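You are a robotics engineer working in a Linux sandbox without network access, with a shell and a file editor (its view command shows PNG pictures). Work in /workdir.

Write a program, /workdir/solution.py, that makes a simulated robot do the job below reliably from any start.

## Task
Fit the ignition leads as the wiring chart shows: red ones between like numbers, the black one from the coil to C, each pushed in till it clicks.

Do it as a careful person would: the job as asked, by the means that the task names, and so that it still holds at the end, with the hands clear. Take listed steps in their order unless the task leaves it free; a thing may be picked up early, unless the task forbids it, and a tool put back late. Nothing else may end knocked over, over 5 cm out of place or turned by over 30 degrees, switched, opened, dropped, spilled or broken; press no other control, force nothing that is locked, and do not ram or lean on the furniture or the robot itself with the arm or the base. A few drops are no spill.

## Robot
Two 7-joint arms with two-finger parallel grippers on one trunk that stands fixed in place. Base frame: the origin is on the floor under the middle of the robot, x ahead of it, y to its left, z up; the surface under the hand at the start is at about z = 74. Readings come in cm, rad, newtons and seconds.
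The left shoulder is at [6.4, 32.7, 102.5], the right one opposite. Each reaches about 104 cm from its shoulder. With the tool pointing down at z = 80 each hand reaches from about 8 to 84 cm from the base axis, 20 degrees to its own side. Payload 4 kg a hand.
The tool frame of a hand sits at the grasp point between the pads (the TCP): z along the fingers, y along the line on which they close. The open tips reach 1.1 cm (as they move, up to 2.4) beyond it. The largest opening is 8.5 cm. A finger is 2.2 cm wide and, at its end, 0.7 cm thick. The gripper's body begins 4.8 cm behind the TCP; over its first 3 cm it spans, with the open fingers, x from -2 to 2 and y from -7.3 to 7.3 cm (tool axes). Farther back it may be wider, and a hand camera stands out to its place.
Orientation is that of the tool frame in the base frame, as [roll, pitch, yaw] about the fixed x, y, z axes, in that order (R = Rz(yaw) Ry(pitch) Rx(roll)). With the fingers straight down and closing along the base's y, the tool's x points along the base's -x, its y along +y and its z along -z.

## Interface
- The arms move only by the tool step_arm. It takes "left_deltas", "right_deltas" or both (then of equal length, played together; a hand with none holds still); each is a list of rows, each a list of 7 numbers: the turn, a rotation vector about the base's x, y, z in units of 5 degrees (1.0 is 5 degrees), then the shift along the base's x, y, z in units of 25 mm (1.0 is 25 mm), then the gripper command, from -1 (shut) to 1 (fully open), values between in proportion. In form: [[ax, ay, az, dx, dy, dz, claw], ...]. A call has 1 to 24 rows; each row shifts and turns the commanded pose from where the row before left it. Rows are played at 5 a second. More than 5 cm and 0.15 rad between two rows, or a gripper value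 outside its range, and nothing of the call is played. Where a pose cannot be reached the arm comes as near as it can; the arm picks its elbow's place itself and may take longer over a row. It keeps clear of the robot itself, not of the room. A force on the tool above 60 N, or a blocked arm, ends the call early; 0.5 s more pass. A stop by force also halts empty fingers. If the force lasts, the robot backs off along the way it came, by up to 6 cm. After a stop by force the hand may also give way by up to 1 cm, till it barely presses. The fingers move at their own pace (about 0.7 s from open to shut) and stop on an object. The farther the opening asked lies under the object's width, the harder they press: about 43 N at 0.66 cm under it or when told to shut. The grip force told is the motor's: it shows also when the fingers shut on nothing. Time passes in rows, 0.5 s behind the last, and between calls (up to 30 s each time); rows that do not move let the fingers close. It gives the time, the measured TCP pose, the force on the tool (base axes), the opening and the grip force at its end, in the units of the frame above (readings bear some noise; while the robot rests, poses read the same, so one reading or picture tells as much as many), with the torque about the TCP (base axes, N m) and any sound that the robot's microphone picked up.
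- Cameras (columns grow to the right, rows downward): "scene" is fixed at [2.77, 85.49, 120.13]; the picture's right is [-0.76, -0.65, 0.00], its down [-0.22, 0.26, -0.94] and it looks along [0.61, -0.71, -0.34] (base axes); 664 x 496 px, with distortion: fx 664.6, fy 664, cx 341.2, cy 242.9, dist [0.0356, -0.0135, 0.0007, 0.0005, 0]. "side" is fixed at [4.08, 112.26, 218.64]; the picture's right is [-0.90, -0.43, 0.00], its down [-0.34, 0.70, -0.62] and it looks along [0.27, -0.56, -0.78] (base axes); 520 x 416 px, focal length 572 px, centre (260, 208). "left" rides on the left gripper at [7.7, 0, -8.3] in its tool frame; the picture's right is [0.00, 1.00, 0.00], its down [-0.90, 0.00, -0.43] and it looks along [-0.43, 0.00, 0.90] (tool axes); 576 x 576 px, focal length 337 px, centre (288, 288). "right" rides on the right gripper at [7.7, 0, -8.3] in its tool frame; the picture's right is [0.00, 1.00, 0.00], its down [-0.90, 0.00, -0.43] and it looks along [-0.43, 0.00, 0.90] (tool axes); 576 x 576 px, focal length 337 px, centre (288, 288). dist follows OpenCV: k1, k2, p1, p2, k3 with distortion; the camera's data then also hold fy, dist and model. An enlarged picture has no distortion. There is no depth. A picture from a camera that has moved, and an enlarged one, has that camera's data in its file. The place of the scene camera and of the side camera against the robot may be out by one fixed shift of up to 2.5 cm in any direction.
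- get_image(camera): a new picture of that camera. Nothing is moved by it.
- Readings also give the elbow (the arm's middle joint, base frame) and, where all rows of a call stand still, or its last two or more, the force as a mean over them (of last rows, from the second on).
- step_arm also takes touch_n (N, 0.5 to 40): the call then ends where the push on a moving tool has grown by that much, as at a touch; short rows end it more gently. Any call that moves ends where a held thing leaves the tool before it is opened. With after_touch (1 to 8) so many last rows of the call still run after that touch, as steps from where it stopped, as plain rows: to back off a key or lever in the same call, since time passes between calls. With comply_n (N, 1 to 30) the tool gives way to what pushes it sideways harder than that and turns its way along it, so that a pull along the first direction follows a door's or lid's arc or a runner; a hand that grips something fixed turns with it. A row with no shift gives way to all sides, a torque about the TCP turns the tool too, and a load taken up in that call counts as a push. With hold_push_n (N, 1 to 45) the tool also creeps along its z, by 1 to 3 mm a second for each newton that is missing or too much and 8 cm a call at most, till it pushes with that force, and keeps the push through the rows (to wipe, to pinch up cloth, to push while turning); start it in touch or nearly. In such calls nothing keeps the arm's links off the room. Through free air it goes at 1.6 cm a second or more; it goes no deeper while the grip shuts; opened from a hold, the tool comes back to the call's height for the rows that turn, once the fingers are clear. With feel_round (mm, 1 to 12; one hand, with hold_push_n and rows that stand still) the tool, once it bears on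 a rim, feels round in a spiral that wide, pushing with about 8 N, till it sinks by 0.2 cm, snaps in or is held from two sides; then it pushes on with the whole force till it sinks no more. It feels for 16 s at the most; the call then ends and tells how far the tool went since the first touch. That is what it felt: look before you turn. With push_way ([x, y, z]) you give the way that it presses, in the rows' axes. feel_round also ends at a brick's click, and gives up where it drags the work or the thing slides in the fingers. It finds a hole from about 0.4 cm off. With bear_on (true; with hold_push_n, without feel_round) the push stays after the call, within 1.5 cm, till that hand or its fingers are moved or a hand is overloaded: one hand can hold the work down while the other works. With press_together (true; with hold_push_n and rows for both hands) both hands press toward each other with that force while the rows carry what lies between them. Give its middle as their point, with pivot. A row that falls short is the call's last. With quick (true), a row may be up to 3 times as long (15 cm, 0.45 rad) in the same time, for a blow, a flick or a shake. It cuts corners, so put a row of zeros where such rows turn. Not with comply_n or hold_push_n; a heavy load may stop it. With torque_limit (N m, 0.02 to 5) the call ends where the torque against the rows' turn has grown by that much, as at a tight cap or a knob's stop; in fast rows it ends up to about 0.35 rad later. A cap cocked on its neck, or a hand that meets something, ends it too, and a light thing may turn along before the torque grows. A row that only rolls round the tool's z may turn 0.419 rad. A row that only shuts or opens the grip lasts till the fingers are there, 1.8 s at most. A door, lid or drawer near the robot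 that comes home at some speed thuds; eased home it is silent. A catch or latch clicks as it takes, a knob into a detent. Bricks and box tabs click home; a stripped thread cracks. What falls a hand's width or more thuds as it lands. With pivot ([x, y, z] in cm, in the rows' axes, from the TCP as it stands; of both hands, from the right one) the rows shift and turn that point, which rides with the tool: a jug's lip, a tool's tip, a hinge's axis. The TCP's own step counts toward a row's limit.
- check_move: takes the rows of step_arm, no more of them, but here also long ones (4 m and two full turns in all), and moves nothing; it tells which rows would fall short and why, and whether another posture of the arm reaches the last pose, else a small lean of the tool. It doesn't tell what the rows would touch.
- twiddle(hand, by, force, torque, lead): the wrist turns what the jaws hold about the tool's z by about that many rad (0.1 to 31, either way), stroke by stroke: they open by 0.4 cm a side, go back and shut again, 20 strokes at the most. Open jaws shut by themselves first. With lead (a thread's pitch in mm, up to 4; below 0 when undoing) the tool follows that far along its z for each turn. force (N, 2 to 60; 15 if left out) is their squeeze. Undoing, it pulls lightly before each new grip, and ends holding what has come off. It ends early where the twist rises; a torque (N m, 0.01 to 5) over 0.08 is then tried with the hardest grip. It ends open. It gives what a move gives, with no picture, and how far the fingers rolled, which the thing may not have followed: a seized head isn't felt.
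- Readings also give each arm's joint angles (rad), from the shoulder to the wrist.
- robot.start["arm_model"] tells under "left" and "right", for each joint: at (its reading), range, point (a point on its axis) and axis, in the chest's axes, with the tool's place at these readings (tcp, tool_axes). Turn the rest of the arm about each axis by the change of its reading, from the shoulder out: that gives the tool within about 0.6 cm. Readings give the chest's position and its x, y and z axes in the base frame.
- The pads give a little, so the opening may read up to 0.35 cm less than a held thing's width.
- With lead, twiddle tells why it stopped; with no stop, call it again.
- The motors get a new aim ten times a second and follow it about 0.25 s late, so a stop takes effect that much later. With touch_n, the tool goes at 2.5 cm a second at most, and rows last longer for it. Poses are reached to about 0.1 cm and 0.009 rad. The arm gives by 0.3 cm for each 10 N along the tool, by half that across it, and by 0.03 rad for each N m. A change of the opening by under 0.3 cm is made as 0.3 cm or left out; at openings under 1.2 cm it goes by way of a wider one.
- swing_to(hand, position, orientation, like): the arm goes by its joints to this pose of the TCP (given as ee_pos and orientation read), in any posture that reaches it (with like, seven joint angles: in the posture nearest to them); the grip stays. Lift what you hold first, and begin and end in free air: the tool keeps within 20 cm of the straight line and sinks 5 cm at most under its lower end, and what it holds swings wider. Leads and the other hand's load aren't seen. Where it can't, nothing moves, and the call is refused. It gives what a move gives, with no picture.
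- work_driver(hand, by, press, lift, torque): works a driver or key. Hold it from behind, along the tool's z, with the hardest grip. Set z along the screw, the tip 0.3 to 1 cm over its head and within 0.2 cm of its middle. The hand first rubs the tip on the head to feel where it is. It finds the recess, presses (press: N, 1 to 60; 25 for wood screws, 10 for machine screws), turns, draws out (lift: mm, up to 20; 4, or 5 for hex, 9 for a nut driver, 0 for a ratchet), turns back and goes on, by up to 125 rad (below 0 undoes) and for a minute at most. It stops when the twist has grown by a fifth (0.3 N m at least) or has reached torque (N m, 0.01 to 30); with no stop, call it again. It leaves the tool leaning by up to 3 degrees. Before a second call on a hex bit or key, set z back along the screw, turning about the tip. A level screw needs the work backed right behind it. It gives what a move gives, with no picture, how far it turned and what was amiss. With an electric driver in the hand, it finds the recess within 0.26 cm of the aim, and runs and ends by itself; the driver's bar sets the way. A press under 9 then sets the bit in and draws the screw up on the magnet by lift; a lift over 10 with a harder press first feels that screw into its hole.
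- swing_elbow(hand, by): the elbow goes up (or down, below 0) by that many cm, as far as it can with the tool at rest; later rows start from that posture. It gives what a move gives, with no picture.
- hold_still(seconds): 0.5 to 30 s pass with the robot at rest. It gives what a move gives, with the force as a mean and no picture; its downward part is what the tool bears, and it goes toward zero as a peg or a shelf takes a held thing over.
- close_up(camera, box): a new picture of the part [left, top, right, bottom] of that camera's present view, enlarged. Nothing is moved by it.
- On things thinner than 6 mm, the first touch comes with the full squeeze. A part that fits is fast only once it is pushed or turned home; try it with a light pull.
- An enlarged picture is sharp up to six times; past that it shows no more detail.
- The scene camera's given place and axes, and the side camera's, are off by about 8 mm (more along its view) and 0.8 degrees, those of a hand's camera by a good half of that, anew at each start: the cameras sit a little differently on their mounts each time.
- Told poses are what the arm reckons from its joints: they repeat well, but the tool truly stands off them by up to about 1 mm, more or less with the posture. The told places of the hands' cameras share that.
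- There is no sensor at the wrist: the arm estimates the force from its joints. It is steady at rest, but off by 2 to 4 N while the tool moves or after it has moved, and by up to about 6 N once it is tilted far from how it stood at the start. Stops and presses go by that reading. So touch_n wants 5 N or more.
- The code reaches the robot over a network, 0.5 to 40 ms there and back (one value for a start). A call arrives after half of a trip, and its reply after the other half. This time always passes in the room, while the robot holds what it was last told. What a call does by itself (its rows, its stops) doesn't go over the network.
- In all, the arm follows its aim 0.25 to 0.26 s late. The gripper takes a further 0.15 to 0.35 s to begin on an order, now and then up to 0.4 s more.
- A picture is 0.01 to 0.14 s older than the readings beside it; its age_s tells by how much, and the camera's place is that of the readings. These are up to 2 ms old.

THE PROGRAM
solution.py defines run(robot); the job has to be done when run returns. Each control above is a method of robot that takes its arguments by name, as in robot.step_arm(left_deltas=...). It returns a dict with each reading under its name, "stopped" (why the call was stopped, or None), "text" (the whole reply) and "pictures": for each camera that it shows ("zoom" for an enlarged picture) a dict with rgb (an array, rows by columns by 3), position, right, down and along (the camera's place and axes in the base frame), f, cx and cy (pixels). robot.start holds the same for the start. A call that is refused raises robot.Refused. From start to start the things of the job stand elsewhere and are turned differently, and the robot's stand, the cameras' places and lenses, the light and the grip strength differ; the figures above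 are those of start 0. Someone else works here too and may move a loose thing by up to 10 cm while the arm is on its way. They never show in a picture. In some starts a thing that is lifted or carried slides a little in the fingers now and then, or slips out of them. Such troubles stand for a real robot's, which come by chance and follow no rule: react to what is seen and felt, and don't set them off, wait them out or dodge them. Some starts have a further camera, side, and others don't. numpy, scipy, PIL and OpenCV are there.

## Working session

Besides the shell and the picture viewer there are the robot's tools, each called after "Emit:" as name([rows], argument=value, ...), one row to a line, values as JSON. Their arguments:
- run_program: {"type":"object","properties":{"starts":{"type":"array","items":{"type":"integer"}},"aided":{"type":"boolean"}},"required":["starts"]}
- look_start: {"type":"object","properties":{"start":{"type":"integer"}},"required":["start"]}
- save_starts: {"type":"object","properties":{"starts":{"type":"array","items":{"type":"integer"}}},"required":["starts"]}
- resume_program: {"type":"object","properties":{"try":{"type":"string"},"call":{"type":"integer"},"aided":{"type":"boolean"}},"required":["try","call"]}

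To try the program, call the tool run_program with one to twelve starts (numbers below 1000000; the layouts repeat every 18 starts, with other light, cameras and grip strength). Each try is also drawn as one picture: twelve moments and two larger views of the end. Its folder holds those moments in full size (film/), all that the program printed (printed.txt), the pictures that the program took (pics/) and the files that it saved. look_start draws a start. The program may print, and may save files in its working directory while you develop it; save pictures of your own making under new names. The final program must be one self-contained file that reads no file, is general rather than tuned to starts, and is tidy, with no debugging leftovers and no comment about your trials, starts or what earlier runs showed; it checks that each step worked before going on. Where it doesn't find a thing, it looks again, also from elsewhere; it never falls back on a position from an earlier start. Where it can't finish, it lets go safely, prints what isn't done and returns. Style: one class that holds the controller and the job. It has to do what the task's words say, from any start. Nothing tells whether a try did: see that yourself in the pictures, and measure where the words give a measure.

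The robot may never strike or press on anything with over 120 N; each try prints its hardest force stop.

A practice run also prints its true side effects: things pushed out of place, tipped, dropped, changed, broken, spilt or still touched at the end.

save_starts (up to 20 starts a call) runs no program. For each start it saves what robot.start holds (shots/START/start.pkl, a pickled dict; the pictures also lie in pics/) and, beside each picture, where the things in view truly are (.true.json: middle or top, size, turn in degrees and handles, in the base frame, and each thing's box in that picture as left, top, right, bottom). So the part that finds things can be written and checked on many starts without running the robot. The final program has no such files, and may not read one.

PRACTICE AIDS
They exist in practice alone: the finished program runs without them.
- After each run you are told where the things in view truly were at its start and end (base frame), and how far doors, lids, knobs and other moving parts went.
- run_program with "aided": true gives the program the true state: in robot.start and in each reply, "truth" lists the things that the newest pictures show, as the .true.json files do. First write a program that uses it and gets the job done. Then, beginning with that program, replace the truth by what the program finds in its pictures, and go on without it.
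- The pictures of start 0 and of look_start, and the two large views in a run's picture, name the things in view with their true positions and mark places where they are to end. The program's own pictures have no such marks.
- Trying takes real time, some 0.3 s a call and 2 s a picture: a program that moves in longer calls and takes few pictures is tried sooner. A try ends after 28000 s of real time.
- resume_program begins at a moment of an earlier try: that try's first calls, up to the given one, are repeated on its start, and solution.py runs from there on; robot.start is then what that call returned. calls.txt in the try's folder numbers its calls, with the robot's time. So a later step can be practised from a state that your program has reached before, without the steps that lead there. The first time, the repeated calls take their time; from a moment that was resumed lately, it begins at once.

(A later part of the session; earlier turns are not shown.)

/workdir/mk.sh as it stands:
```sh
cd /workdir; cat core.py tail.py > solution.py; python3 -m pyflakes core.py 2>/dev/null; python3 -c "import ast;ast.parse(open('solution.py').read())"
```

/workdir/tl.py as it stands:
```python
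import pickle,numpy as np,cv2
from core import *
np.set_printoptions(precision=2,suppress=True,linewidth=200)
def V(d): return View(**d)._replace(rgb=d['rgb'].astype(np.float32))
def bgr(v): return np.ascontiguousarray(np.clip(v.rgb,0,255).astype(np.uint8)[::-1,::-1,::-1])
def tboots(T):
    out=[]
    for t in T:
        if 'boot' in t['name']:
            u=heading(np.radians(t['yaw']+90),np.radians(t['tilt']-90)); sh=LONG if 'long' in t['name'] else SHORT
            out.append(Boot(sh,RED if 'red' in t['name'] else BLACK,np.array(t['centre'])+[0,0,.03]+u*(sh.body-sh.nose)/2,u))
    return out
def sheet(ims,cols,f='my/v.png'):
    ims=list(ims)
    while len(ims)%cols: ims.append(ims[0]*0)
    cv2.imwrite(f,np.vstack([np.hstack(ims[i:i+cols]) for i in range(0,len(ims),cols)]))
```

View /workdir/runs/020_start104/film.png

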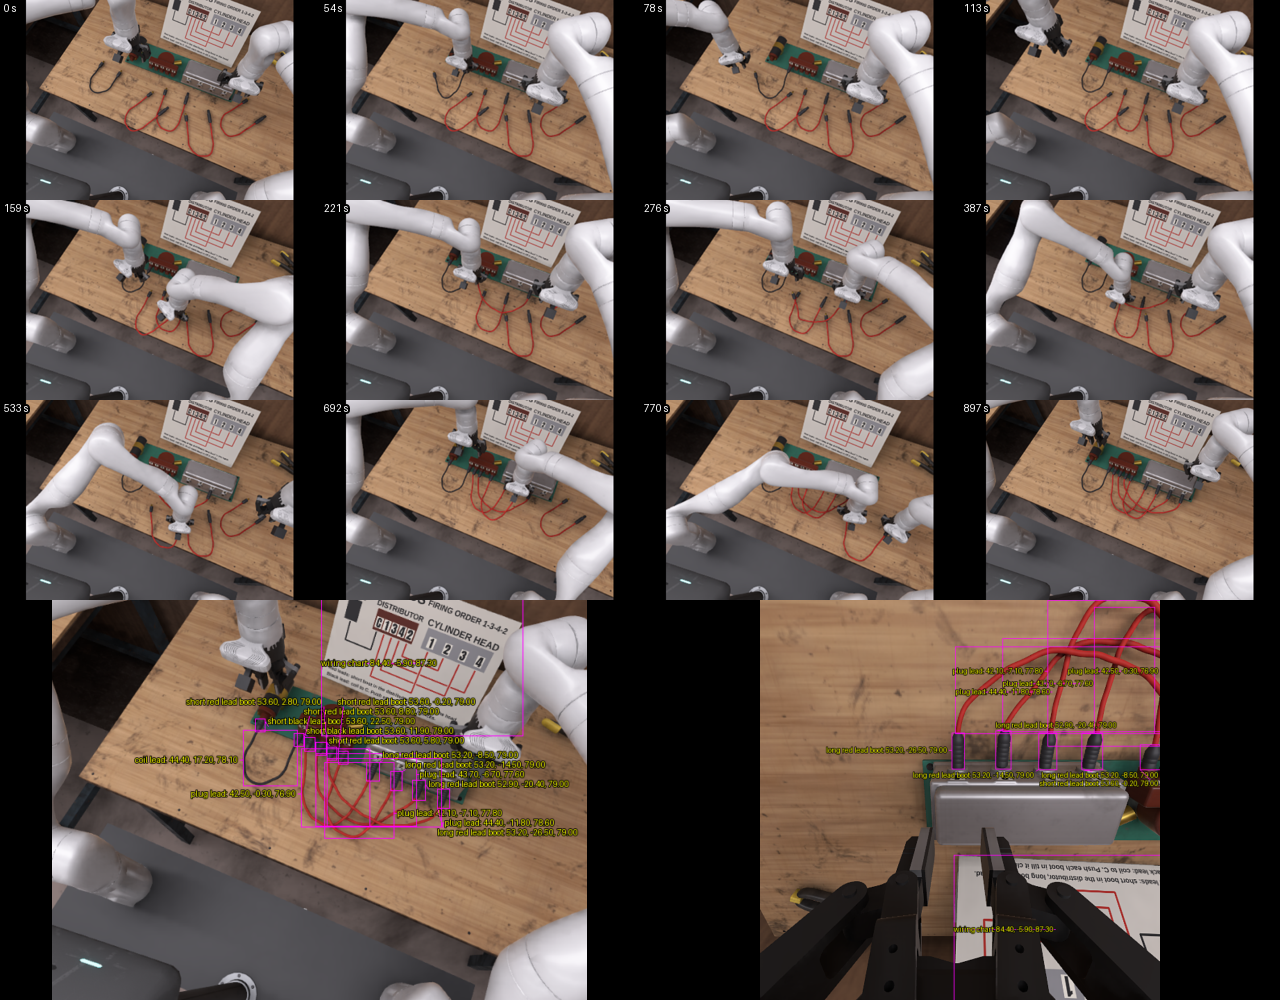

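```bash
cd /workdir && sh mk.sh
```

```text
(no output)
```

Emit:
run_program(starts=[103,104], aided=true)

```text
start 103: the program ran to its end; ended at 589 s after 573 calls; force stops 2, the hardest at 76 N; side effects: none; picture: runs/021_start103/film.png
truly, at the start (base frame, cm): coil lead middle [26.8, 43.5, 74.4]; short black lead boot middle [37.6, 44.8, 74.8], turned -114.0 degrees; short black lead boot middle [33.0, 34.6, 74.8], turned -114.0 degrees; plug lead middle [27.6, 17.4, 74.4]; short red lead boot middle [40.5, 17.1, 74.8], turned -116.0 degrees; long red lead boot middle [35.2, 7.2, 74.8], turned -116.0 degrees; plug lead middle [33.0, -5.4, 74.4]; short red lead boot middle [45.1, -1.6, 74.8], turned -98.0 degrees; long red lead boot middle [43.5, -12.7, 74.8], turned -97.0 degrees; plug lead middle [26.2, -5.8, 74.6]; short red lead boot middle [38.9, -6.3, 74.8], turned -117.0 degrees; long red lead boot middle [33.7, -16.2, 74.8], turned -117.0 degrees; plug lead middle [26.6, -21.7, 74.4]; short red lead boot middle [39.5, -21.5, 74.8], turned -113.0 degrees; long red lead boot middle [34.6, -31.6, 74.8], turned -113.0 degrees
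truly, at the end (base frame, cm): coil lead middle [39.4, 27.2, 78.1]; short black lead boot middle [48.6, 32.5, 79.0], turned -90.0 degrees; short black lead boot middle [48.6, 21.8, 79.0], turned -91.0 degrees; plug lead middle [37.4, 10.5, 77.5]; short red lead boot middle [48.6, 18.8, 79.0], turned -90.0 degrees; long red lead boot middle [48.2, 1.5, 79.0], turned -91.0 degrees; plug lead middle [39.3, 1.8, 77.4]; short red lead boot middle [48.6, 15.8, 79.0], turned -89.0 degrees; long red lead boot middle [48.2, -10.5, 79.0], turned -90.0 degrees; plug lead middle [39.5, -1.4, 77.7]; short red lead boot middle [48.5, 12.8, 78.9], turned -92.0 degrees; long red lead boot middle [48.2, -16.4, 79.0], turned -91.0 degrees; plug lead middle [37.1, 2.8, 78.0]; short red lead boot middle [48.6, 9.8, 79.0], turned -90.0 degrees; long red lead boot middle [48.2, -4.5, 79.0], turned -90.0 degrees; wiring chart middle [80.4, 4.3, 87.3], turned -90.0 degrees

start 104: the program ran to its end; ended at 1046 s after 951 calls; force stops 1, the hardest at 77 N; side effects: none; picture: runs/021_start104/film.png
truly, at the start (base frame, cm): coil lead middle [38.5, 33.0, 74.4]; short black lead boot middle [48.3, 37.4, 74.8], turned -97.0 degrees; short black lead boot middle [47.0, 26.3, 74.8], turned -97.0 degrees; plug lead middle [29.8, 7.4, 74.5]; short red lead boot middle [42.9, 6.8, 74.8], turned -116.0 degrees; long red lead boot middle [37.1, -2.8, 74.8], turned -115.0 degrees; plug lead middle [35.9, -6.1, 74.4]; short red lead boot middle [47.1, 0.3, 74.8], turned -85.0 degrees; long red lead boot middle [47.7, -10.9, 74.8], turned -85.0 degrees; plug lead middle [30.7, -24.3, 74.4]; short red lead boot middle [38.6, -14.1, 74.8], turned -62.0 degrees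; long red lead boot middle [43.4, -24.3, 74.8], turned -62.0 degrees; plug lead middle [45.4, -36.2, 74.4]; short red lead boot middle [58.1, -38.2, 74.8], turned -124.0 degrees; long red lead boot middle [51.6, -47.3, 74.8], turned -124.0 degrees
truly, at the end (base frame, cm): coil lead middle [44.4, 17.3, 78.0]; short black lead boot middle [53.6, 22.5, 79.0], turned -91.0 degrees; short black lead boot middle [53.6, 11.9, 79.0], turned -92.0 degrees; plug lead middle [44.1, -6.1, 77.2]; short red lead boot middle [53.6, 5.8, 79.0], turned -90.0 degrees; long red lead boot middle [53.1, -20.4, 79.0], turned -91.0 degrees; plug lead middle [43.0, -0.7, 76.5]; short red lead boot middle [53.6, 8.8, 79.0], turned -90.0 degrees; long red lead boot middle [53.2, -8.5, 79.0], turned -90.0 degrees; plug lead middle [42.2, -7.1, 77.5]; short red lead boot middle [53.6, -0.2, 79.0], turned -90.0 degrees; long red lead boot middle [53.2, -14.5, 79.0], turned -90.0 degrees; plug lead middle [44.4, -11.8, 78.4]; short red lead boot middle [53.6, 2.8, 79.0], turned -87.0 degrees; long red lead boot middle [53.1, -26.4, 79.0], turned -91.0 degrees; wiring chart middle [84.4, -5.9, 87.3], turned -94.0 degrees
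```

```bash
cd /workdir && sed 's/  */ /g' runs/021_start103/log.txt | grep -E 'push|!|BAD|seat' | cut -c1-260; echo; sed 's/  */ /g' runs/021_start104/log.txt | cut -c1-230
```

```text
[26 t38] survey 0 boots 12 leads 5 seated 0
 [51 t67] push ok hole [-0.01 0.12 -0.01] maxF 14 end [1.27 0.02 0.01] [-0.3 -1.9 -3.7] 0.1:-0 0.2:2 0.3:4 0.6:6 0.7:9 0.8:11 0.8:14 1.3:10 1.3:0
[64 t74] survey 0 boots 11 leads 5 seated 1
 [91 t106] push ok hole [-0.01 10.83 -0.02] maxF 19 end [ 1.34 0.02 -0.04] [-3.5 -1.9 -4.1] -0.0:0 0.2:1 0.3:6 0.3:8 0.4:9 0.8:12 0.8:14 0.8:16 0.9:19 1.3:17 1.3:4
[104 t112] survey 0 boots 11 leads 4 seated 2
 [143 t158] push ok hole [-0. -8.89 -0.01] maxF 13 end [ 1.31 -0.02 -0.02] [-1.1 -1.5 1.9] 0.0:-0 0.2:3 0.4:4 0.7:4 0.8:6 0.8:9 0.9:13 1.3:10 1.3:1
 [165 t177] push ok hole [ -0.01 -38.3 -0.01] maxF 21 end [2.05 0. 0.01] [-1. 1. -2.1] 0.0:1 0.3:1 0.5:1 0.6:4 0.7:7 0.8:10 1.3:5 1.4:9 1.4:12 1.5:14 1.5:18 1.6:21 2.0:16 2.1:1
[178 t184] survey 0 boots 6 leads 3 seated 4
[208 t212] survey 0 boots 9 leads 3 seated 4
 ! 233 245.2 ['stopped in row 4 (left hand): the force on the tool changed by as much as was asked; the c'] [('left', [42.71, -1.27, 77.04], [3.4, -0.7, 1.4], 1.68)]
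 ! 235 247.1 ['stopped in row 4 (left hand): the force on the tool changed by as much as was asked; the c'] [('left', [41.07, -1.39, 77.3], [4.9, -1.7, 0.3], 1.68)]
 ! 240 252.7 ['stopped in row 2 (left hand): the force on the tool passed its limit at 61 N (the readings'] [('left', [41.56, -0.45, 90.68], [0.2, -0.5, 0.1], 2.72)]
[259 t275] survey 0 boots 9 leads 3 seated 4
 ! 267 288.8 ['stopped in row 1 (left hand): the force on the tool changed by as much as was asked; the c'] [('left', [46.65, 1.59, 78.44], [-0.2, -1.5, -0.1], 2.72)]
[280 t296] survey 0 boots 9 leads 3 seated 4
 ! 288 309.9 ['stopped in row 1 (left hand): the force on the tool changed by as much as was asked; the c'] [('left', [46.69, 1.66, 78.45], [-0.2, 0.5, 0.0], 2.72)]
[301 t316] survey 0 boots 9 leads 3 seated 4
 ! 309 335.1 ['stopped in row 7 (right hand): the force on the tool changed by as much as was asked; the '] [('right', [38.81, 6.19, 77.13], [4.4, 1.1, 1.1], 0.6)]
 ! 314 341.9 ['stopped in row 2 (right hand): the force on the tool passed its limit at 76 N (the reading'] [('left', [32.4, 28.46, 113.03], [1.4, -0.6, 1.3], 2.72), ('right', [40.36, 4.46, 91.34], [-0.8, 0.5, 4.6], 2.68)]
[323 t344] survey 0 boots 11 leads 3 seated 4
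 [362 t386] push ok hole [-0.02 -5.87 -0.03] maxF 13 end [1.32 0.03 0.01] [-0.4 -3.1 2.4] -0.0:-2 0.2:-0 0.4:2 0.7:3 0.7:6 0.8:8 0.9:12 1.2:12 1.3:13 1.3:0
 [383 t405] push ok hole [ -0.01 -32.27 -0.02] maxF 17 end [ 2.03 0.01 -0.03] [-3.5 0.5 1.1] -0.0:-0 0.2:1 0.5:1 0.6:4 0.7:8 0.8:10 1.3:4 1.3:8 1.4:11 1.4:14 1.5:17 2.0:13 2.0:4
[396 t411] survey 0 boots 8 leads 2 seated 6
 [436 t458] push ok hole [-0.01 -2.88 -0.02] maxF 22 end [1.25 0.01 0.04] [-0.5 -3.4 -1. ] 0.1:0 0.1:6 0.2:8 0.3:10 0.4:14 0.7:13 0.8:18 0.8:20 0.8:22 1.3:19 1.3:0
 [458 t478] push ok hole [ -0. -20.29 -0. ] maxF 13 end [ 2.03 -0. -0.02] [-3. 0.7 1.6] 0.1:0 0.3:1 0.6:3 0.7:4 1.0:4 1.3:4 1.3:6 1.4:8 1.5:11 1.6:13 2.0:11 2.0:3
[471 t485] survey 0 boots 2 leads 1 seated 8
 [512 t534] push ok hole [ -0.02 -11.87 -0.02] maxF 21 end [ 1.35 -0. -0. ] [ 0.1 -3.7 -0.1] 0.0:-0 0.3:-0 0.3:4 0.4:8 0.5:11 0.8:11 0.8:13 0.9:16 0.9:21 1.3:17 1.4:-0
 [535 t555] push ok hole [ 0.01 -26.27 0.01] maxF 13 end [2.04 0.01 0.01] [-0.6 0.6 1.3] 0.1:1 0.3:2 0.6:2 0.7:4 0.8:7 1.1:5 1.3:5 1.4:9 1.4:11 1.5:13 1.8:12 2.0:13 2.0:1
[548 t561] survey 0 boots 0 leads 0 seated 10
 [550 t567] seat c11 [ 0.03 0.06 -0. ] [0.26, 1.0, 0.97, 0.33, 1.0, 1.0, 0.24, 0.2, 0.3, 0.19, 0.24, 0.24] true [-0.04 0.14 0. ]
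 [552 t569] seat d0 [ 0.05 0.03 -0. ] [0.3, 1.0, 0.97, 0.34, 1.0, 0.42, 0.3, 0.24, 0.29, 0.27, 0.18, 0.18] true [-0.04 0.12 0. ]
 [554 t570] seat d3 [ 0.01 0.06 -0. ] [0.31, 0.98, 0.39, 0.32, 0.98, 1.0, 0.31, 0.3, 0.22, 0.21, 0.3, 0.22] true [-0.03 0.14 0. ]
 [556 t572] seat d6 [ 0.01 0.01 -0. ] [0.22, 0.96, 0.38, 0.35, 1.0, 0.35, 0.32, 0.36, 0.27, 0.33, 0.3, 0.22] true [-0.03 0.15 0. ]
 [559 t574] seat BAD d9 [-0.2 -0.02 -0. ] [0.33, 0.89, 0.67, 0.92, 0.91, 0.88, 0.34, 0.37, 0.35, 0.33, 0.21, 0.27] true [-0.13 0.11 -0.05]
 [562 t576] seat d12 [ 0.03 0.04 -0. ] [0.85, 0.98, 0.98, 0.3, 0.98, 0.3, 0.28, 0.33, 0.33, 0.29, 0.32, 0.23] true [-0.03 0.14 0. ]
 [566 t582] seat h20 [ 0.02 -0.11 -0. ] [1.0, 0.93, 0.86, 0.98, 0.98, 0.54, 0.2, 0.27, 0.25, 0.21, 0.22, 0.19, 0.17, 0.23, 0.15] true [0.03 0.01 0.02]
 [568 t584] seat h26 [ 0.04 -0.05 -0. ] [0.96, 0.96, 0.22, 0.98, 1.0, 0.19, 0.18, 0.31, 0.26, 0.18, 0.27, 0.21, 0.13, 0.24, 0.32] true [0.03 0.04 0. ]
 [570 t585] seat h32 [ 0.02 -0.03 -0. ] [0.98, 0.96, 0.35, 0.98, 1.0, 0.26, 0.17, 0.31, 0.3, 0.19, 0.22, 0.17, 0.16, 0.21, 0.3] true [0.04 0.04 0. ]
 [572 t587] seat h38 [-0.01 -0.06 -0. ] [0.26, 0.98, 0.78, 0.23, 0.96, 0.78, 0.21, 0.19, 0.32, 0.22, 0.17, 0.21, 0.13, 0.14, 0.13] true [0.04 0.11 0. ]
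[573 t589] END seated 10 proven 10

board [54.93 11.78 79. ] [54.54 11.75 79. ] -0.18 ['d3h20', 'd6h32', 'd9h38', 'd12h26', 'c11d0'] [array([-0.29, -0.02, -0.35, 0.02, -0.5 , -0.03]), array([ 0.06, 0.02, -0.89, 0.13, 0.59, -0.07])]
[26 t36] survey 0 boots 11 leads 5 seated 0
[26 t36] plan c11 d0 K[49.39 37.24 74.85] y-8 p0 K[47.99 26.04 74.85] y-8 p0 crowd [0. 0.] under 0.0
 [36 t50] pick left OK K[47.91 26.21 74.84] y-7 p-0 [0.92, 0.85] w 1.56 43.9 z 76.69 true K[47.84 26.2 74.8 ] y-7 p0
 [40 t56] grip ok K[ 1.41 0. -1.85] y-0 p-1 -> K[ 1.42 0.02 -1.88] y0 p-1 [1.0] true K[ 1.38 0.04 -1.9 ] y-0 p-1
 [52 t65] push ok hole [0. 0.05 0. ] maxF 12 end [1.26 0.02 0. ] [ 1.2 -0.2 0.2] 0.0:-0 0.2:2 0.3:4 0.6:4 0.6:5 0.7:9 0.8:11 1.0:12 1.2:12 1.3:-1
[65 t71] survey 0 boots 10 leads 5 seated 1
[65 t71] plan c11 d0 K[46.55 27.73 74.85] y38 p0 K[54.54 11.75 79. ] y-0 p0 crowd [0. 2.] under 0.0
 [75 t85] pick left OK K[46.61 27.79 74.84] y36 p-0 [0.95, 0.94] w 1.68 44.2 z 76.7 true K[46.49 27.8 74.8 ] y36 p0
 [79 t91] grip ok K[ 1.46 -0. -1.86] y0 p-0 -> K[ 1.46 0.05 -1.87] y0 p0 [1.0] true K[ 1.39 0.03 -1.85] y0 p0
 [92 t101] push ok hole [-0.03 10.78 -0.03] maxF 23 end [1.31 0.02 0. ] [-4.8 -1.2 -1.9] 0.1:1 0.2:3 0.3:6 0.4:9 0.7:8 0.7:13 0.8:16 0.8:18 0.9:23 1.3:21 1.3:5
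[105 t107] survey 0 boots 8 leads 4 seated 2
[105 t107] plan d6 h32 S[43.44 6.4 74.85] y-30 p0 L[38.39 -3.32 74.85] y-30 p0 crowd [0. 1.] under 0.0
 [118 t126] SLIDE 4 True crowd 1.0
 [120 t128] pick right OK L[38.3 -3.33 74.87] y-27 p-3 [0.92, 0.96] w 1.56 44.2 z 76.84 true L[37.87 -3.17 74.83] y-26 p-3
 [132 t141] pick left OK S[43.85 7. 74.85] y-1 p-0 [0.97, 0.89] w 1.68 43.7 z 76.69 true S[43.85 7.09 74.8 ] y-1 p0
 [137 t149] grip ok S[ 1.49 0. -1.84] y-0 p-0 -> S[ 1.49 0. -1.86] y-0 p0 [0.96] true S[ 1.4 0. -1.81] y0 p0
 [152 t160] push ok hole [ 0. -5.97 0.01] maxF 25 end [ 1.31 0.01 -0.01] [-0.2 -2.2 -1.6] 0.0:1 0.2:1 0.3:5 0.4:7 0.4:10 0.7:9 0.7:12 0.8:15 0.8:20 0.8:22 0.9:25 1.3:22 1.3:0
 [158 t167] grip ok L[ 1.91 -0. -1.99] y0 p-3 -> L[ 1.59 0.02 -1.92] y-0 p2 [0.76] true L[ 1.43 0.03 -2.06] y-0 p-3
 [168 t175] push MISSED hole [ 0.03 -32.23 0.03] maxF 26 end [ 0.22 -0.01 0.02] [-3.6 1.2 -1.2] 0.1:2 0.2:4 0.2:8 0.2:15 0.2:19 0.2:22 0.2:26 0.2:4
 [171 t178] grip ok L[ 1.59 0.02 -1.92] y-0 p2 -> L[ 1.5 -0. -2.02] y-0 p-3 [1.0] true L[ 1.5 0.02 -2.02] y1 p-3
 [191 t192] push ok hole [ 0.03 -32.26 0.04] maxF 39 end [ 2.11 0.01 -0.12] [-0.9 1.3 -8.3] 0.1:2 0.1:6 0.2:5 0.6:5 0.7:6 1.1:4 1.3:4 1.4:8 1.5:11 1.5:16 1.6:18 1.6:22 1.6:26 1.7:30 1.7:34 1.8:36 1.9:39 2.1:1
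[204 t199] survey 0 boots 6 leads 3 seated 4
[204 t199] plan d3 h20 S[47.6 0.8 74.85] y0 p0 L[ 49.02 -10.76 74.85] y7 p0 crowd [0.98 0. ] under 0.0
 [217 t216] SLIDE 4 True crowd 0.9
 [219 t218] pick left OK S[47.51 0.7 74.84] y4 p0 [0.88, 0.94] w 1.56 43.8 z 76.61 true S[47.45 0.76 74.8 ] y4 p0
 ! 232 233.2 ['stopped in row 5 (right hand): the force on the tool changed by as much as was asked; the '] [('right', [44.58, -10.53, 77.04], [2.6, -2.1, -1.2], 1.68)]
 ! 234 234.8 ['stopped in row 3 (right hand): the force on the tool changed by as much as was asked; the '] [('right', [43.76, -10.44, 77.23], [4.6, -1.2, -2.9], 1.68)]
 [235 t235] DRAW 3.6 False
 [238 t239] pick right FAILED L[ 49.1 -11.16 74.88] y-9 p-0 [0.84, 0.84] w 2.64 0.1 z 88.83 true L[ 45.49 -10.68 75.3 ] y-8 p0
 [238 t239] LAY left [46.54 4.05 84.13] S[43.53 6.78 74.85] y-0 p0
 ! 239 240.5 ['stopped in row 2 (right hand): the force on the tool passed its limit at 77 N (the reading'] [('right', [44.84, -11.49, 89.63], [10.7, -1.2, -25.3], 2.64)]
 ! 249 259.2 ['heard: thud'] [('left', [41.83, 6.79, 98.1], [1.2, -2.4, 1.1], 8.52)]
[259 t262] survey 0 boots 6 leads 3 seated 4
[259 t262] plan d3 h20 S[53.11 1.34 74.85] y-22 p0 L[ 52.9 -20.7 74.85] y-22 p0 crowd [2. 3.] under 0.0
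 [259 t262] TOW S[53.11 1.34 74.85] y-22 p0 0
 ! 267 278.2 ['stopped in row 7 (left hand): the force on the tool changed by as much as was asked; the c'] [('left', [41.84, 0.53, 77.17], [3.1, -3.2, 0.6], 0.48)]
[281 t286] survey 0 boots 6 leads 3 seated 4
[281 t286] plan d3 h20 S[48.8 1.6 74.85] y0 p0 L[ 52.3 -20.1 74.85] y-22 p0 crowd [0. 3.] under 0.0
 [281 t286] TOW L[ 52.3 -20.1 74.85] y-22 p0 0
[302 t312] survey 0 boots 6 leads 3 seated 4
[302 t312] plan d3 h20 S[47.24 1.6 74.85] y-30 p0 L[ 46.7 -18.9 74.85] y-22 p0 crowd [0.93 1. ] under 0.0
 [314 t332] SLIDE 4 True crowd 1.0
 [318 t336] DRAW 5.4 True
 [318 t336] pick right OK L[ 47.42 -19.27 74.84] y-22 p-6 [0.86, 0.93] w 1.64 43.3 z 76.97 true L[ 42.33 -17.2 75.04] y-18 p-7
 [330 t351] SLIDE 4 True crowd 0.3
 [332 t352] pick left OK S[47.08 1.05 74.86] y-17 p-28 [0.46, 0.94, 0.47, 0.38, 0.95, 0.95, 0.39, 0.88] w 1.56 43.9 z 77.41 true S[47.05 1.19 74.91] y-8 p-27
 ! 333 354.4 ['heard: thud', 'stopped in row 7 (left hand): the held thing left the tool; the commanded pose is now the '] [('left', [45.8, 1.52, 86.01], [-0.8, -1.1, 0.6], 0.0), ('right', [40.53, -16.62, 86.05], [-1.3, 0.8, -2.7]
 [333 t354] LAY right [ 40.53 -16.62 86.05] L[ 47.47 -12.23 74.85] y-46 p0
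[351 t377] survey 0 boots 6 leads 3 seated 4
[351 t377] plan d3 h20 S[51.8 -2. 74.85] y-90 p0 L[ 47.7 -11.7 74.85] y-45 p0 crowd [2. 0.] under 0.0
 [351 t377] TOW S[51.8 -2. 74.85] y-90 p0 0
[372 t404] survey 0 boots 6 leads 3 seated 4
[372 t404] plan d3 h20 S[45.93 9.45 74.85] y-53 p0 L[45.78 -4.48 74.85] y-15 p0 crowd [1. 0.] under 0.0
 [384 t421] SLIDE 4 True crowd 1.0
 [386 t423] pick left OK S[45.79 8.89 74.93] y-34 p-30 [0.38, 0.87, 0.44, 0.33, 0.43, 0.41, 0.44, 0.95] w 1.56 43.5 z 77.47 true S[45.89 9.12 74.89] y-22 p-29
 [398 t436] pick right OK L[45.66 -5.36 74.85] y-21 p-3 [0.98, 0.97] w 1.64 43.8 z 76.78 true L[45.62 -5.34 74.81] y-20 p-4
 [403 t444] grip BAD S[ 1.27 -0. -2.54] y0 p-29 -> S[ 1.3 0.01 -2.55] y-0 p-29 [0.98] true S[ 1.18 0.05 -2.54] y0 p-29
 [407 t449] grip ok L[ 1.95 -0. -1.92] y-0 p-3 -> L[ 1.93 0.02 -1.92] y-0 p-3 [1.0] true L[ 1.87 0.02 -1.94] y0 p-3
 [431 t467] push ok hole [ 0.01 -20.24 0.02] maxF 44 end [ 2.1 0.02 -0.21] [-3.6 0. -2.9] 0.0:2 0.3:2 0.6:2 0.7:5 0.8:8 1.0:7 1.3:7 1.4:10 1.4:13 1.5:16 1.5:20 1.5:24 1.6:28 1.6:32 1.6:35 1.7:39 1.7:42 1.8:41 1.8:43 1.9:43 2.0:44 
 [436 t476] LAY left [48.88 8.78 86.03] S[44.53 7.78 74.85] y-0 p0
 ! 439 483.6 ['stopped in row 10 (left hand): the force on the tool changed by as much as was asked; the '] [('left', [42.92, 7.87, 77.47], [-0.1, -0.8, 1.4], 1.56)]
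[453 t496] survey 0 boots 5 leads 3 seated 5
[453 t496] plan d3 h20 S[44.2 7.8 74.85] y0 p0 L[54.48 -8.45 79. ] y-0 p0 crowd [0. 2.] under 0.0
 [463 t510] pick left OK S[44.35 7.94 74.82] y-5 p-25 [0.43, 0.97, 0.97, 0.47, 0.97, 0.97, 0.97, 0.85] w 1.68 44.3 z 77.26 true S[44.25 8.21 74.85] y16 p-24
 [467 t516] grip BAD S[ 1.35 -0. -2.44] y0 p-24 -> S[ 1.37 0. -2.46] y0 p-24 [0.9] true S[ 1.29 0.09 -2.41] y1 p-24
 [468 t517] LAY left [49.05 8.88 86.07] S[49.53 8.76 74.85] y-0 p0
 ! 470 523.1 ['stopped in row 10 (left hand): the force on the tool changed by as much as was asked; the '] [('left', [48.08, 8.69, 77.24], [-0.4, -1.2, 1.6], 1.68)]
[483 t530] survey 0 boots 5 leads 3 seated 5
[483 t530] plan d3 h20 S[49.4 8.6 74.85] y0 p0 L[54.48 -8.45 79. ] y-0 p0 crowd [0. 2.] under 0.0
 [493 t543] pick left OK S[49.29 8.65 74.95] y-7 p-26 [0.4, 0.95, 0.94, 0.94, 0.91, 0.95, 0.95, 0.84] w 1.68 44.1 z 77.42 true S[49.25 8.86 74.84] y12 p-25
 ! 494 544.6 ['stopped in row 5 (left hand): the held thing left the tool; the commanded pose is now the '] [('left', [47.89, 8.85, 83.24], [-1.0, -0.4, 0.4], 0.0)]
[508 t555] survey 0 boots 5 leads 3 seated 5
[508 t555] plan d3 h20 S[49.19 8.64 74.85] y-8 p0 L[54.48 -8.45 79. ] y-0 p0 crowd [0.36 2. ] under 0.0
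 [519 t570] pick left OK S[49.04 8.67 74.75] y-9 p-25 [0.37, 0.96, 0.95, 0.43, 0.97, 0.95, 0.96, 0.92] w 1.68 43.9 z 77.23 true S[48.96 9.05 74.84] y11 p-25
 [523 t575] grip BAD S[ 1.39 -0. -2.48] y0 p-25 -> S[ 1.46 -0. -2.47] y0 p-24 [0.95] true S[ 1.24 0.04 -2.33] y2 p-25
 [524 t577] LAY left [48.96 8.81 86.03] S[49.53 8.76 74.85] y-0 p0
[540 t596] survey 0 boots 5 leads 3 seated 5
[540 t596] plan d3 h20 S[49.2 8.8 74.85] y0 p0 L[54.48 -8.45 79. ] y-0 p0 crowd [0.1 2. ] under 0.0
 [551 t610] pick left OK S[49.29 8.86 74.9 ] y-7 p-25 [0.39, 0.95, 0.95, 0.94, 0.94, 0.95, 0.95, 0.86] w 1.68 43.6 z 77.37 true S[49.25 9.16 74.84] y12 p-25
 [555 t616] grip BAD S[ 1.36 0. -2.47] y-0 p-25 -> S[ 1.41 -0. -2.49] y-0 p-24 [0.82] true S[ 1.36 0.02 -2.54] y0 p-24
 [556 t617] LAY left [48.99 8.74 86.01] S[49.53 8.76 74.85] y-0 p0
 ! 558 623.4 ['stopped in row 10 (left hand): the force on the tool changed by as much as was asked; the '] [('left', [47.98, 8.76, 77.32], [0.7, -1.7, 3.3], 1.6)]
[572 t636] survey 0 boots 5 leads 3 seated 5
[572 t636] plan d3 h20 S[49.4 8.8 74.85] y0 p0 L[54.48 -8.45 79. ] y-0 p0 crowd [0.13 2. ] under 0.0
 [583 t651] pick left OK S[49.39 8.84 74.92] y-7 p-25 [0.39, 0.95, 0.95, 0.47, 0.95, 0.95, 0.95, 0.87] w 1.68 44.4 z 77.35 true S[49.35 9.16 74.84] y12 p-25
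 [587 t657] grip BAD S[ 1.32 0. -2.42] y0 p-25 -> S[ 1.32 -0.03 -2.44] y0 p-24 [0.9] true S[ 1.33 0.02 -2.45] y1 p-24
 [588 t658] LAY left [49.07 8.75 86.13] S[49.53 8.76 74.85] y-0 p0
 ! 590 664.4 ['stopped in row 10 (left hand): the force on the tool changed by as much as was asked; the '] [('left', [48.06, 8.79, 77.3], [-0.4, -0.5, 0.3], 1.68)]
[604 t677] survey 0 boots 5 leads 3 seated 5
[604 t677] plan d3 h20 S[49.4 8.8 74.85] y0 p0 L[54.48 -8.45 79. ] y-0 p0 crowd [0.17 2. ] under 0.0
 [615 t692] pick left OK S[49.39 8.81 74.9 ] y-6 p-25 [0.4, 0.94, 0.94, 0.43, 0.94, 0.94, 0.94, 0.86] w 1.68 44.3 z 77.29 true S[49.35 9.07 74.84] y13 p-25
 [619 t698] grip BAD S[ 1.31 0. -2.41] y0 p-25 -> S[ 1.3 -0.02 -2.43] y0 p-25 [0.93] true S[ 1.22 0. -2.47] y1 p-26
 [620 t699] LAY left [49.09 8.82 86.1 ] S[49.53 8.76 74.85] y-0 p0
 ! 622 705.0 ['stopped in row 10 (left hand): the force on the tool changed by as much as was asked; the '] [('left', [47.98, 8.75, 77.29], [-0.1, 0.0, 3.3], 1.68)]
[636 t717] survey 0 boots 5 leads 3 seated 5
[636 t717] plan d3 h20 S[49.4 8.6 74.85] y0 p0 L[54.48 -8.45 79. ] y-0 p0 crowd [0.08 2. ] under 0.0
 [647 t732] pick left OK S[49.31 8.76 74.85] y-6 p-25 [0.43, 0.84, 0.85, 0.87, 0.92, 0.87, 0.89, 0.85] w 1.68 44.6 z 77.27 true S[49.25 9.07 74.84] y13 p-25
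 [651 t738] grip BAD S[ 1.27 0. -2.43] y0 p-25 -> S[ 1.35 0.01 -2.45] y-0 p-24 [0.92] true S[ 1.15 0.07 -2.42] y2 p-25
 [652 t740] LAY left [49.06 8.74 86.02] S[45.53 7.78 74.85] y-0 p0
 ! 654 745.8 ['stopped in row 10 (left hand): the force on the tool changed by as much as was asked; the '] [('left', [44.04, 7.86, 77.26], [0.9, -0.1, 2.1], 1.68)]
[668 t758] survey 0 boots 5 leads 3 seated 5
[668 t758] plan d3 h20 S[45.4 7.8 74.85] y0 p0 L[54.48 -8.45 79. ] y-0 p0 crowd [0. 2.] under 0.0
 [678 t771] pick left OK S[45.37 7.8 74.83] y-4 p-24 [0.42, 0.94, 0.94, 0.95, 0.94, 0.94, 0.96, 0.79] w 1.68 43.6 z 77.3 true S[45.24 8.23 74.85] y17 p-24
 [682 t777] grip BAD S[ 1.39 -0. -2.47] y-0 p-24 -> S[ 1.43 0.02 -2.49] y0 p-24 [1.0] true S[ 1.28 0.11 -2.49] y1 p-25
 [683 t778] LAY left [48.95 8.84 86.07] S[49.53 8.76 74.85] y-0 p0
 ! 685 784.5 ['stopped in row 10 (left hand): the force on the tool changed by as much as was asked; the '] [('left', [47.98, 8.75, 77.29], [0.6, -1.5, 2.1], 1.68)]
[698 t791] survey 0 boots 5 leads 3 seated 5
[698 t791] plan d3 h20 S[49.2 8.6 74.85] y0 p0 L[54.48 -8.45 79. ] y-0 p0 crowd [0.07 2. ] under 0.0
 [708 t804] pick left OK S[49.31 8.7 74.85] y-6 p-25 [0.45, 0.95, 0.95, 0.95, 0.76, 0.95, 0.96, 0.86] w 1.68 43.5 z 77.31 true S[49.25 8.97 74.84] y13 p-25
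 [712 t810] grip ok S[ 1.35 -0. -2.47] y0 p-25 -> S[ 1.42 -0.01 -2.49] y-0 p-23 [0.9] true S[ 1.26 0.05 -2.45] y1 p-24
 [733 t826] push ok hole [ 0.02 -2.96 0.05] maxF 45 end [ 1.4 -0.02 -0.11] [-1.5 -1.7 -3.6] 0.1:-1 0.3:-1 0.3:2 0.3:7 0.5:8 0.8:7 0.8:12 0.8:15 0.9:18 0.9:21 1.0:25 1.0:29 1.0:32 1.1:36 1.1:39 1.2:41 1.3:44 1.4:45 1.4:2
[747 t837] survey 0 boots 4 leads 2 seated 6
[747 t837] plan d12 h26 S[ 38.64 -12.6 74.85] y30 p0 L[ 44.59 -23.68 74.85] y30 p0 crowd [0. 0.] under 0.0
 [758 t854] pick left OK S[ 38.52 -12.92 74.84] y32 p-0 [0.97, 0.89] w 1.56 43.9 z 76.67 true S[ 38.53 -12.96 74.8 ] y31 p0
 [770 t868] pick right OK L[ 44.91 -24.19 74.84] y6 p0 [0.93, 0.92] w 1.68 43.7 z 76.58 true L[ 44.89 -24.16 74.9 ] y6 p0
 [776 t876] grip ok S[ 1.48 0. -1.84] y0 p-0 -> S[ 1.5 -0.02 -1.85] y0 p0 [1.0] true S[ 1.43 0.02 -1.81] y0 p0
 [788 t885] push ok hole [ 0.03 -11.98 0.04] maxF 14 end [ 1.33 -0.01 -0.01] [-3. -1.8 -1.5] 0.0:1 0.2:2 0.3:4 0.7:4 0.7:6 0.8:9 0.9:12 0.9:14 1.3:12 1.3:3
 [796 t895] grip ok L[ 1.86 -0. -1.75] y0 p0 -> L[ 1.92 -0.01 -1.77] y-0 p0 [1.0] true L[ 1.84 0.02 -1.77] y0 p0
 [814 t908] push ok hole [ 0.02 -26.28 0.03] maxF 28 end [ 2.12 0.01 -0.05] [-5.6 0.5 -4.6] 0.0:2 0.3:2 0.5:3 0.6:6 0.7:8 0.8:12 0.9:15 1.4:9 1.5:13 1.5:16 1.6:20 1.6:22 1.6:25 1.7:28 2.1:27 2.1:6
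[827 t915] survey 0 boots 2 leads 1 seated 8
[827 t915] plan d9 h38 S[ 58.75 -38.53 74.85] y-38 p0 L[ 52.26 -47.72 74.85] y-38 p0 crowd [0. 0.] under 0.0
 [837 t931] pick right OK S[ 58.92 -38.68 74.84] y-34 p-1 [0.94, 0.94] w 1.56 43.9 z 76.64 true S[ 58.8 -38.68 74.8 ] y-34 p0
 [837 t931] LAY right [ 57.59 -37.92 76.64] S[ 43.43 -24.22 74.85] y-23 p0
[854 t943] survey 0 boots 2 leads 1 seated 8
[854 t943] plan d9 h38 S[ 43.79 -23.76 74.85] y-8 p0 L[ 43.18 -38.28 74.85] y-15 p0 crowd [0. 0.] under 0.0
 [864 t958] pick right OK L[ 43.24 -38.47 74.85] y-18 p-0 [0.93, 0.93] w 1.56 43.8 z 76.7 true L[ 43.14 -38.6 74.8 ] y-18 p0
 [876 t974] pick left OK S[ 43.97 -23.28 74.85] y11 p-0 [0.95, 0.89] w 1.68 43.8 z 76.77 true S[ 43.93 -23.24 74.9 ] y11 p0
 [881 t982] grip ok S[ 1.55 0. -1.92] y-0 p-0 -> S[ 1.61 0.01 -1.86] y0 p3 [0.96] true S[ 1.49 -0.02 -1.71] y-3 p2
 [893 t992] push ok hole [ 0. -8.96 0.01] maxF 14 end [ 1.33 -0. -0.06] [-4.2 -1.8 -0.6] 0.0:2 0.2:2 0.3:4 0.5:5 0.7:6 0.8:9 0.9:11 1.0:14 1.3:13 1.3:4
 [899 t998] grip ok L[ 1.85 0. -1.86] y0 p-0 -> L[ 1.86 0.01 -1.89] y-0 p-0 [0.99] true L[ 1.82 0.03 -1.92] y0 p0
 [913 t1009] push ok hole [ 0.04 -38.26 0.05] maxF 12 end [ 1.95 0.02 -0.02] [-0.4 -0.3 -4.7] 0.0:0 0.3:-0 0.5:-0 0.6:3 0.9:4 1.1:5 1.4:4 1.5:8 1.5:10 1.6:12 2.0:10 1.9:0
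[926 t1015] survey 0 boots 0 leads 0 seated 10
 [928 t1022] seat c11 [-0.04 0.05 -0. ] [0.39, 1.0, 1.0, 0.21, 1.0, 1.0, 0.27, 0.38, 0.34, 0.19, 0.14, 0.14] true [-0.13 0.04 0.01]
 [930 t1024] seat d0 [-0.02 0.05 -0. ] [0.21, 0.97, 0.97, 0.24, 1.0, 1.0, 0.28, 0.34, 0.3, 0.22, 0.17, 0.1] true [-0.09 0.12 0.01]
 [932 t1026] seat d3 [ 0.02 0.04 -0. ] [0.35, 1.0, 1.0, 0.23, 1.0, 0.75, 0.2, 0.23, 0.29, 0.17, 0.27, 0.16] true [-0.08 0.05 -0.01]
 [934 t1027] seat d6 [-0.07 0.01 -0. ] [0.96, 0.95, 0.33, 0.92, 0.97, 0.26, 0.31, 0.31, 0.26, 0.29, 0.23, 0.16] true [-0.07 0.05 0.01]
 [937 t1029] seat d9 [-0.04 -0.02 -0. ] [0.93, 0.99, 0.23, 0.92, 1.0, 0.3, 0.31, 0.24, 0.28, 0.28, 0.21, 0.22] true [-0.07 0.1 0. ]
 [940 t1032] seat d12 [ 0.07 -0.02 -0. ] [0.92, 0.97, 0.3, 0.76, 0.97, 0.26, 0.14, 0.25, 0.21, 0.17, 0.24, 0.18] true [-0.06 0.05 0. ]
 [944 t1038] seat h20 [ 0.04 -0.02 -0. ] [0.29, 0.94, 0.26, 0.28, 1.0, 0.22, 0.2, 0.24, 0.21, 0.2, 0.26, 0.16, 0.34, 0.25, 0.16] true [ 0.02 -0.05 0. ]
 [946 t1040] seat h26 [ 0.08 -0.09 -0. ] [0.98, 0.98, 0.79, 0.24, 0.96, 0.54, 0.24, 0.27, 0.33, 0.22, 0.24, 0.22, 0.18, 0.23, 0.17] true [ 0.04 -0.05 0. ]
 [948 t1042] seat h32 [ 0.02 0. -0. ] [0.25, 0.96, 0.98, 0.24, 1.0, 0.8, 0.21, 0.18, 0.21, 0.23, 0.23, 0.19, 0.16, 0.16, 0.17] true [-0.04 0.03 0.02]
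 [950 t1044] seat h38 [-0.02 0.02 -0. ] [0.26, 0.96, 0.98, 0.23, 1.0, 0.98, 0.23, 0.26, 0.26, 0.22, 0.22, 0.25, 0.2, 0.2, 0.22] true [-0.02 0.03 0. ]
[951 t1046] END seated 10 proven 10
```

```bash
cd /workdir && cat pv.py; ls runs/021_start103/pics | head -4; sed 's/  */ /g' runs/021_start103/log.txt | sed -n '/\[178/,/\[340/p' | cut -c1-230 | head -32; grep -n -E 'close_up|get_image' runs/021_start103/calls.txt | awk '{print NR, $1}' | awk -F'[ :]' '$2>215 && $2<260' | tr '\n' ';'; echo;  grep -n -E 'close_up|get_image' runs/021_start104/calls.txt | awk '{print NR, $1}' | awk -F'[ :]' '$2>215 && $2<260' | tr '\n' ';'
```

```text
import sys,cv2,glob
from tl import sheet
d='runs/'+sys.argv[1]; ims=[]
for a in sys.argv[2:]:
    f=glob.glob(f'{d}/film/{a[1:]}_*.png')[0] if a[0]=='f' else glob.glob(f'{d}/pics/{int(a):03d}_*.png')[0]
    im=cv2.imread(f); im=im if a[0]=='f' else im[::-1,::-1]
    ims.append(cv2.resize(im,(int(480*im.shape[1]/im.shape[0]),480),interpolation=cv2.INTER_AREA))
sheet(ims,len(ims) if len(ims)<4 else (len(ims)+1)//2)
000_left.json
000_left.png
000_right.json
000_right.png
[178 t184] survey 0 boots 6 leads 3 seated 4
[178 t184] plan d6 h32 S[45.99 -1.96 74.85] y-8 p0 L[ 44.82 -12.84 74.85] y-8 p0 crowd [0. 0.5] under 0.0
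 [191 t200] DRAW 1.0 True
 [191 t200] pick right OK L[36.47 6.55 74.83] y-26 p0 [0.96, 0.96] w 1.56 36.3 z 76.82 true L[35.57 7.13 75. ] y-26 p0
 [191 t200] LAY right [33.89 7.79 76.82] L[33.48 9.67 74.85] y46 p0
[208 t212] survey 0 boots 9 leads 3 seated 4
[208 t212] plan d6 h32 S[46.19 -2.16 74.85] y-8 p0 L[ 44.82 -12.84 74.85] y-8 p0 crowd [0. 0.45] under 0.0
 [219 t229] pick right OK L[ 44.75 -12.91 74.85] y-7 p-0 [0.88, 0.63] w 1.59 35.9 z 76.73 true L[ 44.69 -12.96 74.8 ] y-7 p0
 ! 233 245.2 ['stopped in row 4 (left hand): the force on the tool changed by as much as was asked; the c'] [('left', [42.71, -1.27, 77.04], [3.4, -0.7, 1.4], 1.68)]
 ! 235 247.1 ['stopped in row 4 (left hand): the force on the tool changed by as much as was asked; the c'] [('left', [41.07, -1.39, 77.3], [4.9, -1.7, 0.3], 1.68)]
 [236 t247] DRAW 3.6 False
 [239 t251] pick left FAILED S[46.07 -1.33 74.85] y8 p-1 [0.84, 0.75] w 2.68 0.1 z 88.69 true S[42.44 -1.18 75.4 ] y8 p0
 [239 t251] LAY right [ 43.44 -16.46 83.88] L[ 44.46 -11.33 74.85] y-46 p0
 ! 240 252.7 ['stopped in row 2 (left hand): the force on the tool passed its limit at 61 N (the readings'] [('left', [41.56, -0.45, 90.68], [0.2, -0.5, 0.1], 2.72)]
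[259 t275] survey 0 boots 9 leads 3 seated 4
[259 t275] plan d6 h32 S[48.24 0.2 74.85] y-30 p0 L[ 44.59 -10.52 74.85] y-30 p0 crowd [1.66 0. ] under 0.0
 ! 267 288.8 ['stopped in row 1 (left hand): the force on the tool changed by as much as was asked; the c'] [('left', [46.65, 1.59, 78.44], [-0.2, -1.5, -0.1], 2.72)]
 [270 t292] pick left FAILED S[48.46 -0.07 74.84] y-32 p-1 [0.92] w 2.72 0.1 z 89.96 true S[48.52 0.05 74.8 ] y-32 p0
[280 t296] survey 0 boots 9 leads 3 seated 4
[280 t296] plan d6 h32 S[48.64 -0. 74.85] y-30 p0 L[ 44.59 -10.72 74.85] y-30 p0 crowd [1.86 0. ] under 0.0
 ! 288 309.9 ['stopped in row 1 (left hand): the force on the tool changed by as much as was asked; the c'] [('left', [46.69, 1.66, 78.45], [-0.2, 0.5, 0.0], 2.72)]
 [291 t313] pick left FAILED S[48.5 -0.02 74.84] y-32 p-0 [0.92] w 2.72 0.1 z 90.01 true S[48.52 0.05 74.8 ] y-32 p0
[301 t316] survey 0 boots 9 leads 3 seated 4
[301 t316] plan d6 h32 S[48.64 -0. 74.85] y-30 p0 L[ 44.59 -10.52 74.85] y-30 p0 crowd [1.86 0. ] under 0.0
 [301 t316] TOW S[48.64 -0. 74.85] y-30 p0 2
 ! 309 335.1 ['stopped in row 7 (right hand): the force on the tool changed by as much as was asked; the '] [('right', [38.81, 6.19, 77.13], [4.4, 1.1, 1.1], 0.6)]
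 ! 314 341.9 ['stopped in row 2 (right hand): the force on the tool passed its limit at 76 N (the reading'] [('left', [32.4, 28.46, 113.03], [1.4, -0.6, 1.3], 2.72), ('right', [40.36, 4.46, 91.34], [-0.8, 0.5, 4.6], 2.68)]
[323 t344] survey 0 boots 11 leads 3 seated 4
[323 t344] plan d6 h32 S[46.56 3.89 74.85] y-15 p0 L[44.1 -9.5 74.85] y-22 p0 crowd [0. 0.] under 0.0
 [333 t357] pick right OK L[44.04 -9.63 74.84] y-23 p-0 [0.97, 0.95] w 1.56 35.3 z 76.66 true L[44.1 -9.51 74.8 ] y-23 p0
 [345 t370] pick left OK S[46.82 4.31 74.86] y3 p-1 [0.92, 0.85] w 1.68 35.5 z 76.61 true S[46.85 4.34 74.9 ] y3 p0
 [350 t377] grip ok S[ 1.53 0. -1.75] y-0 p-1 -> S[ 1.53 0. -1.77] y-0 p-0 [0.8] true S[ 1.51 0.01 -1.75] y0 p0
78 216:216;79 219:219;80 224:224;81 226:226;82 229:229;83 232:232;84 234:234;85 236:236;86 252:252;87 253:253;88 254:254;89 255:255;90 256:256;91 257:257;92 258:258;93 259:259;
67 219:219;68 223:223;69 225:225;70 228:228;71 231:231;72 233:233;73 235:235;74 252:252;75 253:253;76 254:254;77 255:255;78 256:256;79 257:257;80 258:258;81 259:259;
```

```bash
cd /workdir && ls runs/021_start103/pics | sed -n '160,180p' | tr '\n' ' '; python3 pv.py 021_start103 80 81 82 83 84 85; cp my/v.png my/v1.png; python3 pv.py 021_start104 68 69 70 71 72 73
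```

```text
236_zoom.png 238_zoom.json 238_zoom.png 243_zoom.json 243_zoom.png 246_zoom.json 246_zoom.png 251_zoom.json 251_zoom.png 254_zoom.json 254_zoom.png 257_zoom.json 257_zoom.png 260_zoom.json 260_zoom.png 262_zoom.json 262_zoom.png 264_zoom.json 264_zoom.png 282_zoom.json 282_zoom.png Traceback (most recent call last):
  File "/workdir/pv.py", line 5, in <module>
    f=glob.glob(f'{d}/film/{a[1:]}_*.png')[0] if a[0]=='f' else glob.glob(f'{d}/pics/{int(a):03d}_*.png')[0]
                                                                ~~~~~~~~~~~~~~~~~~~~~~~~~~~~~~~~~~~~~~~~~^^^
IndexError: list index out of range
```

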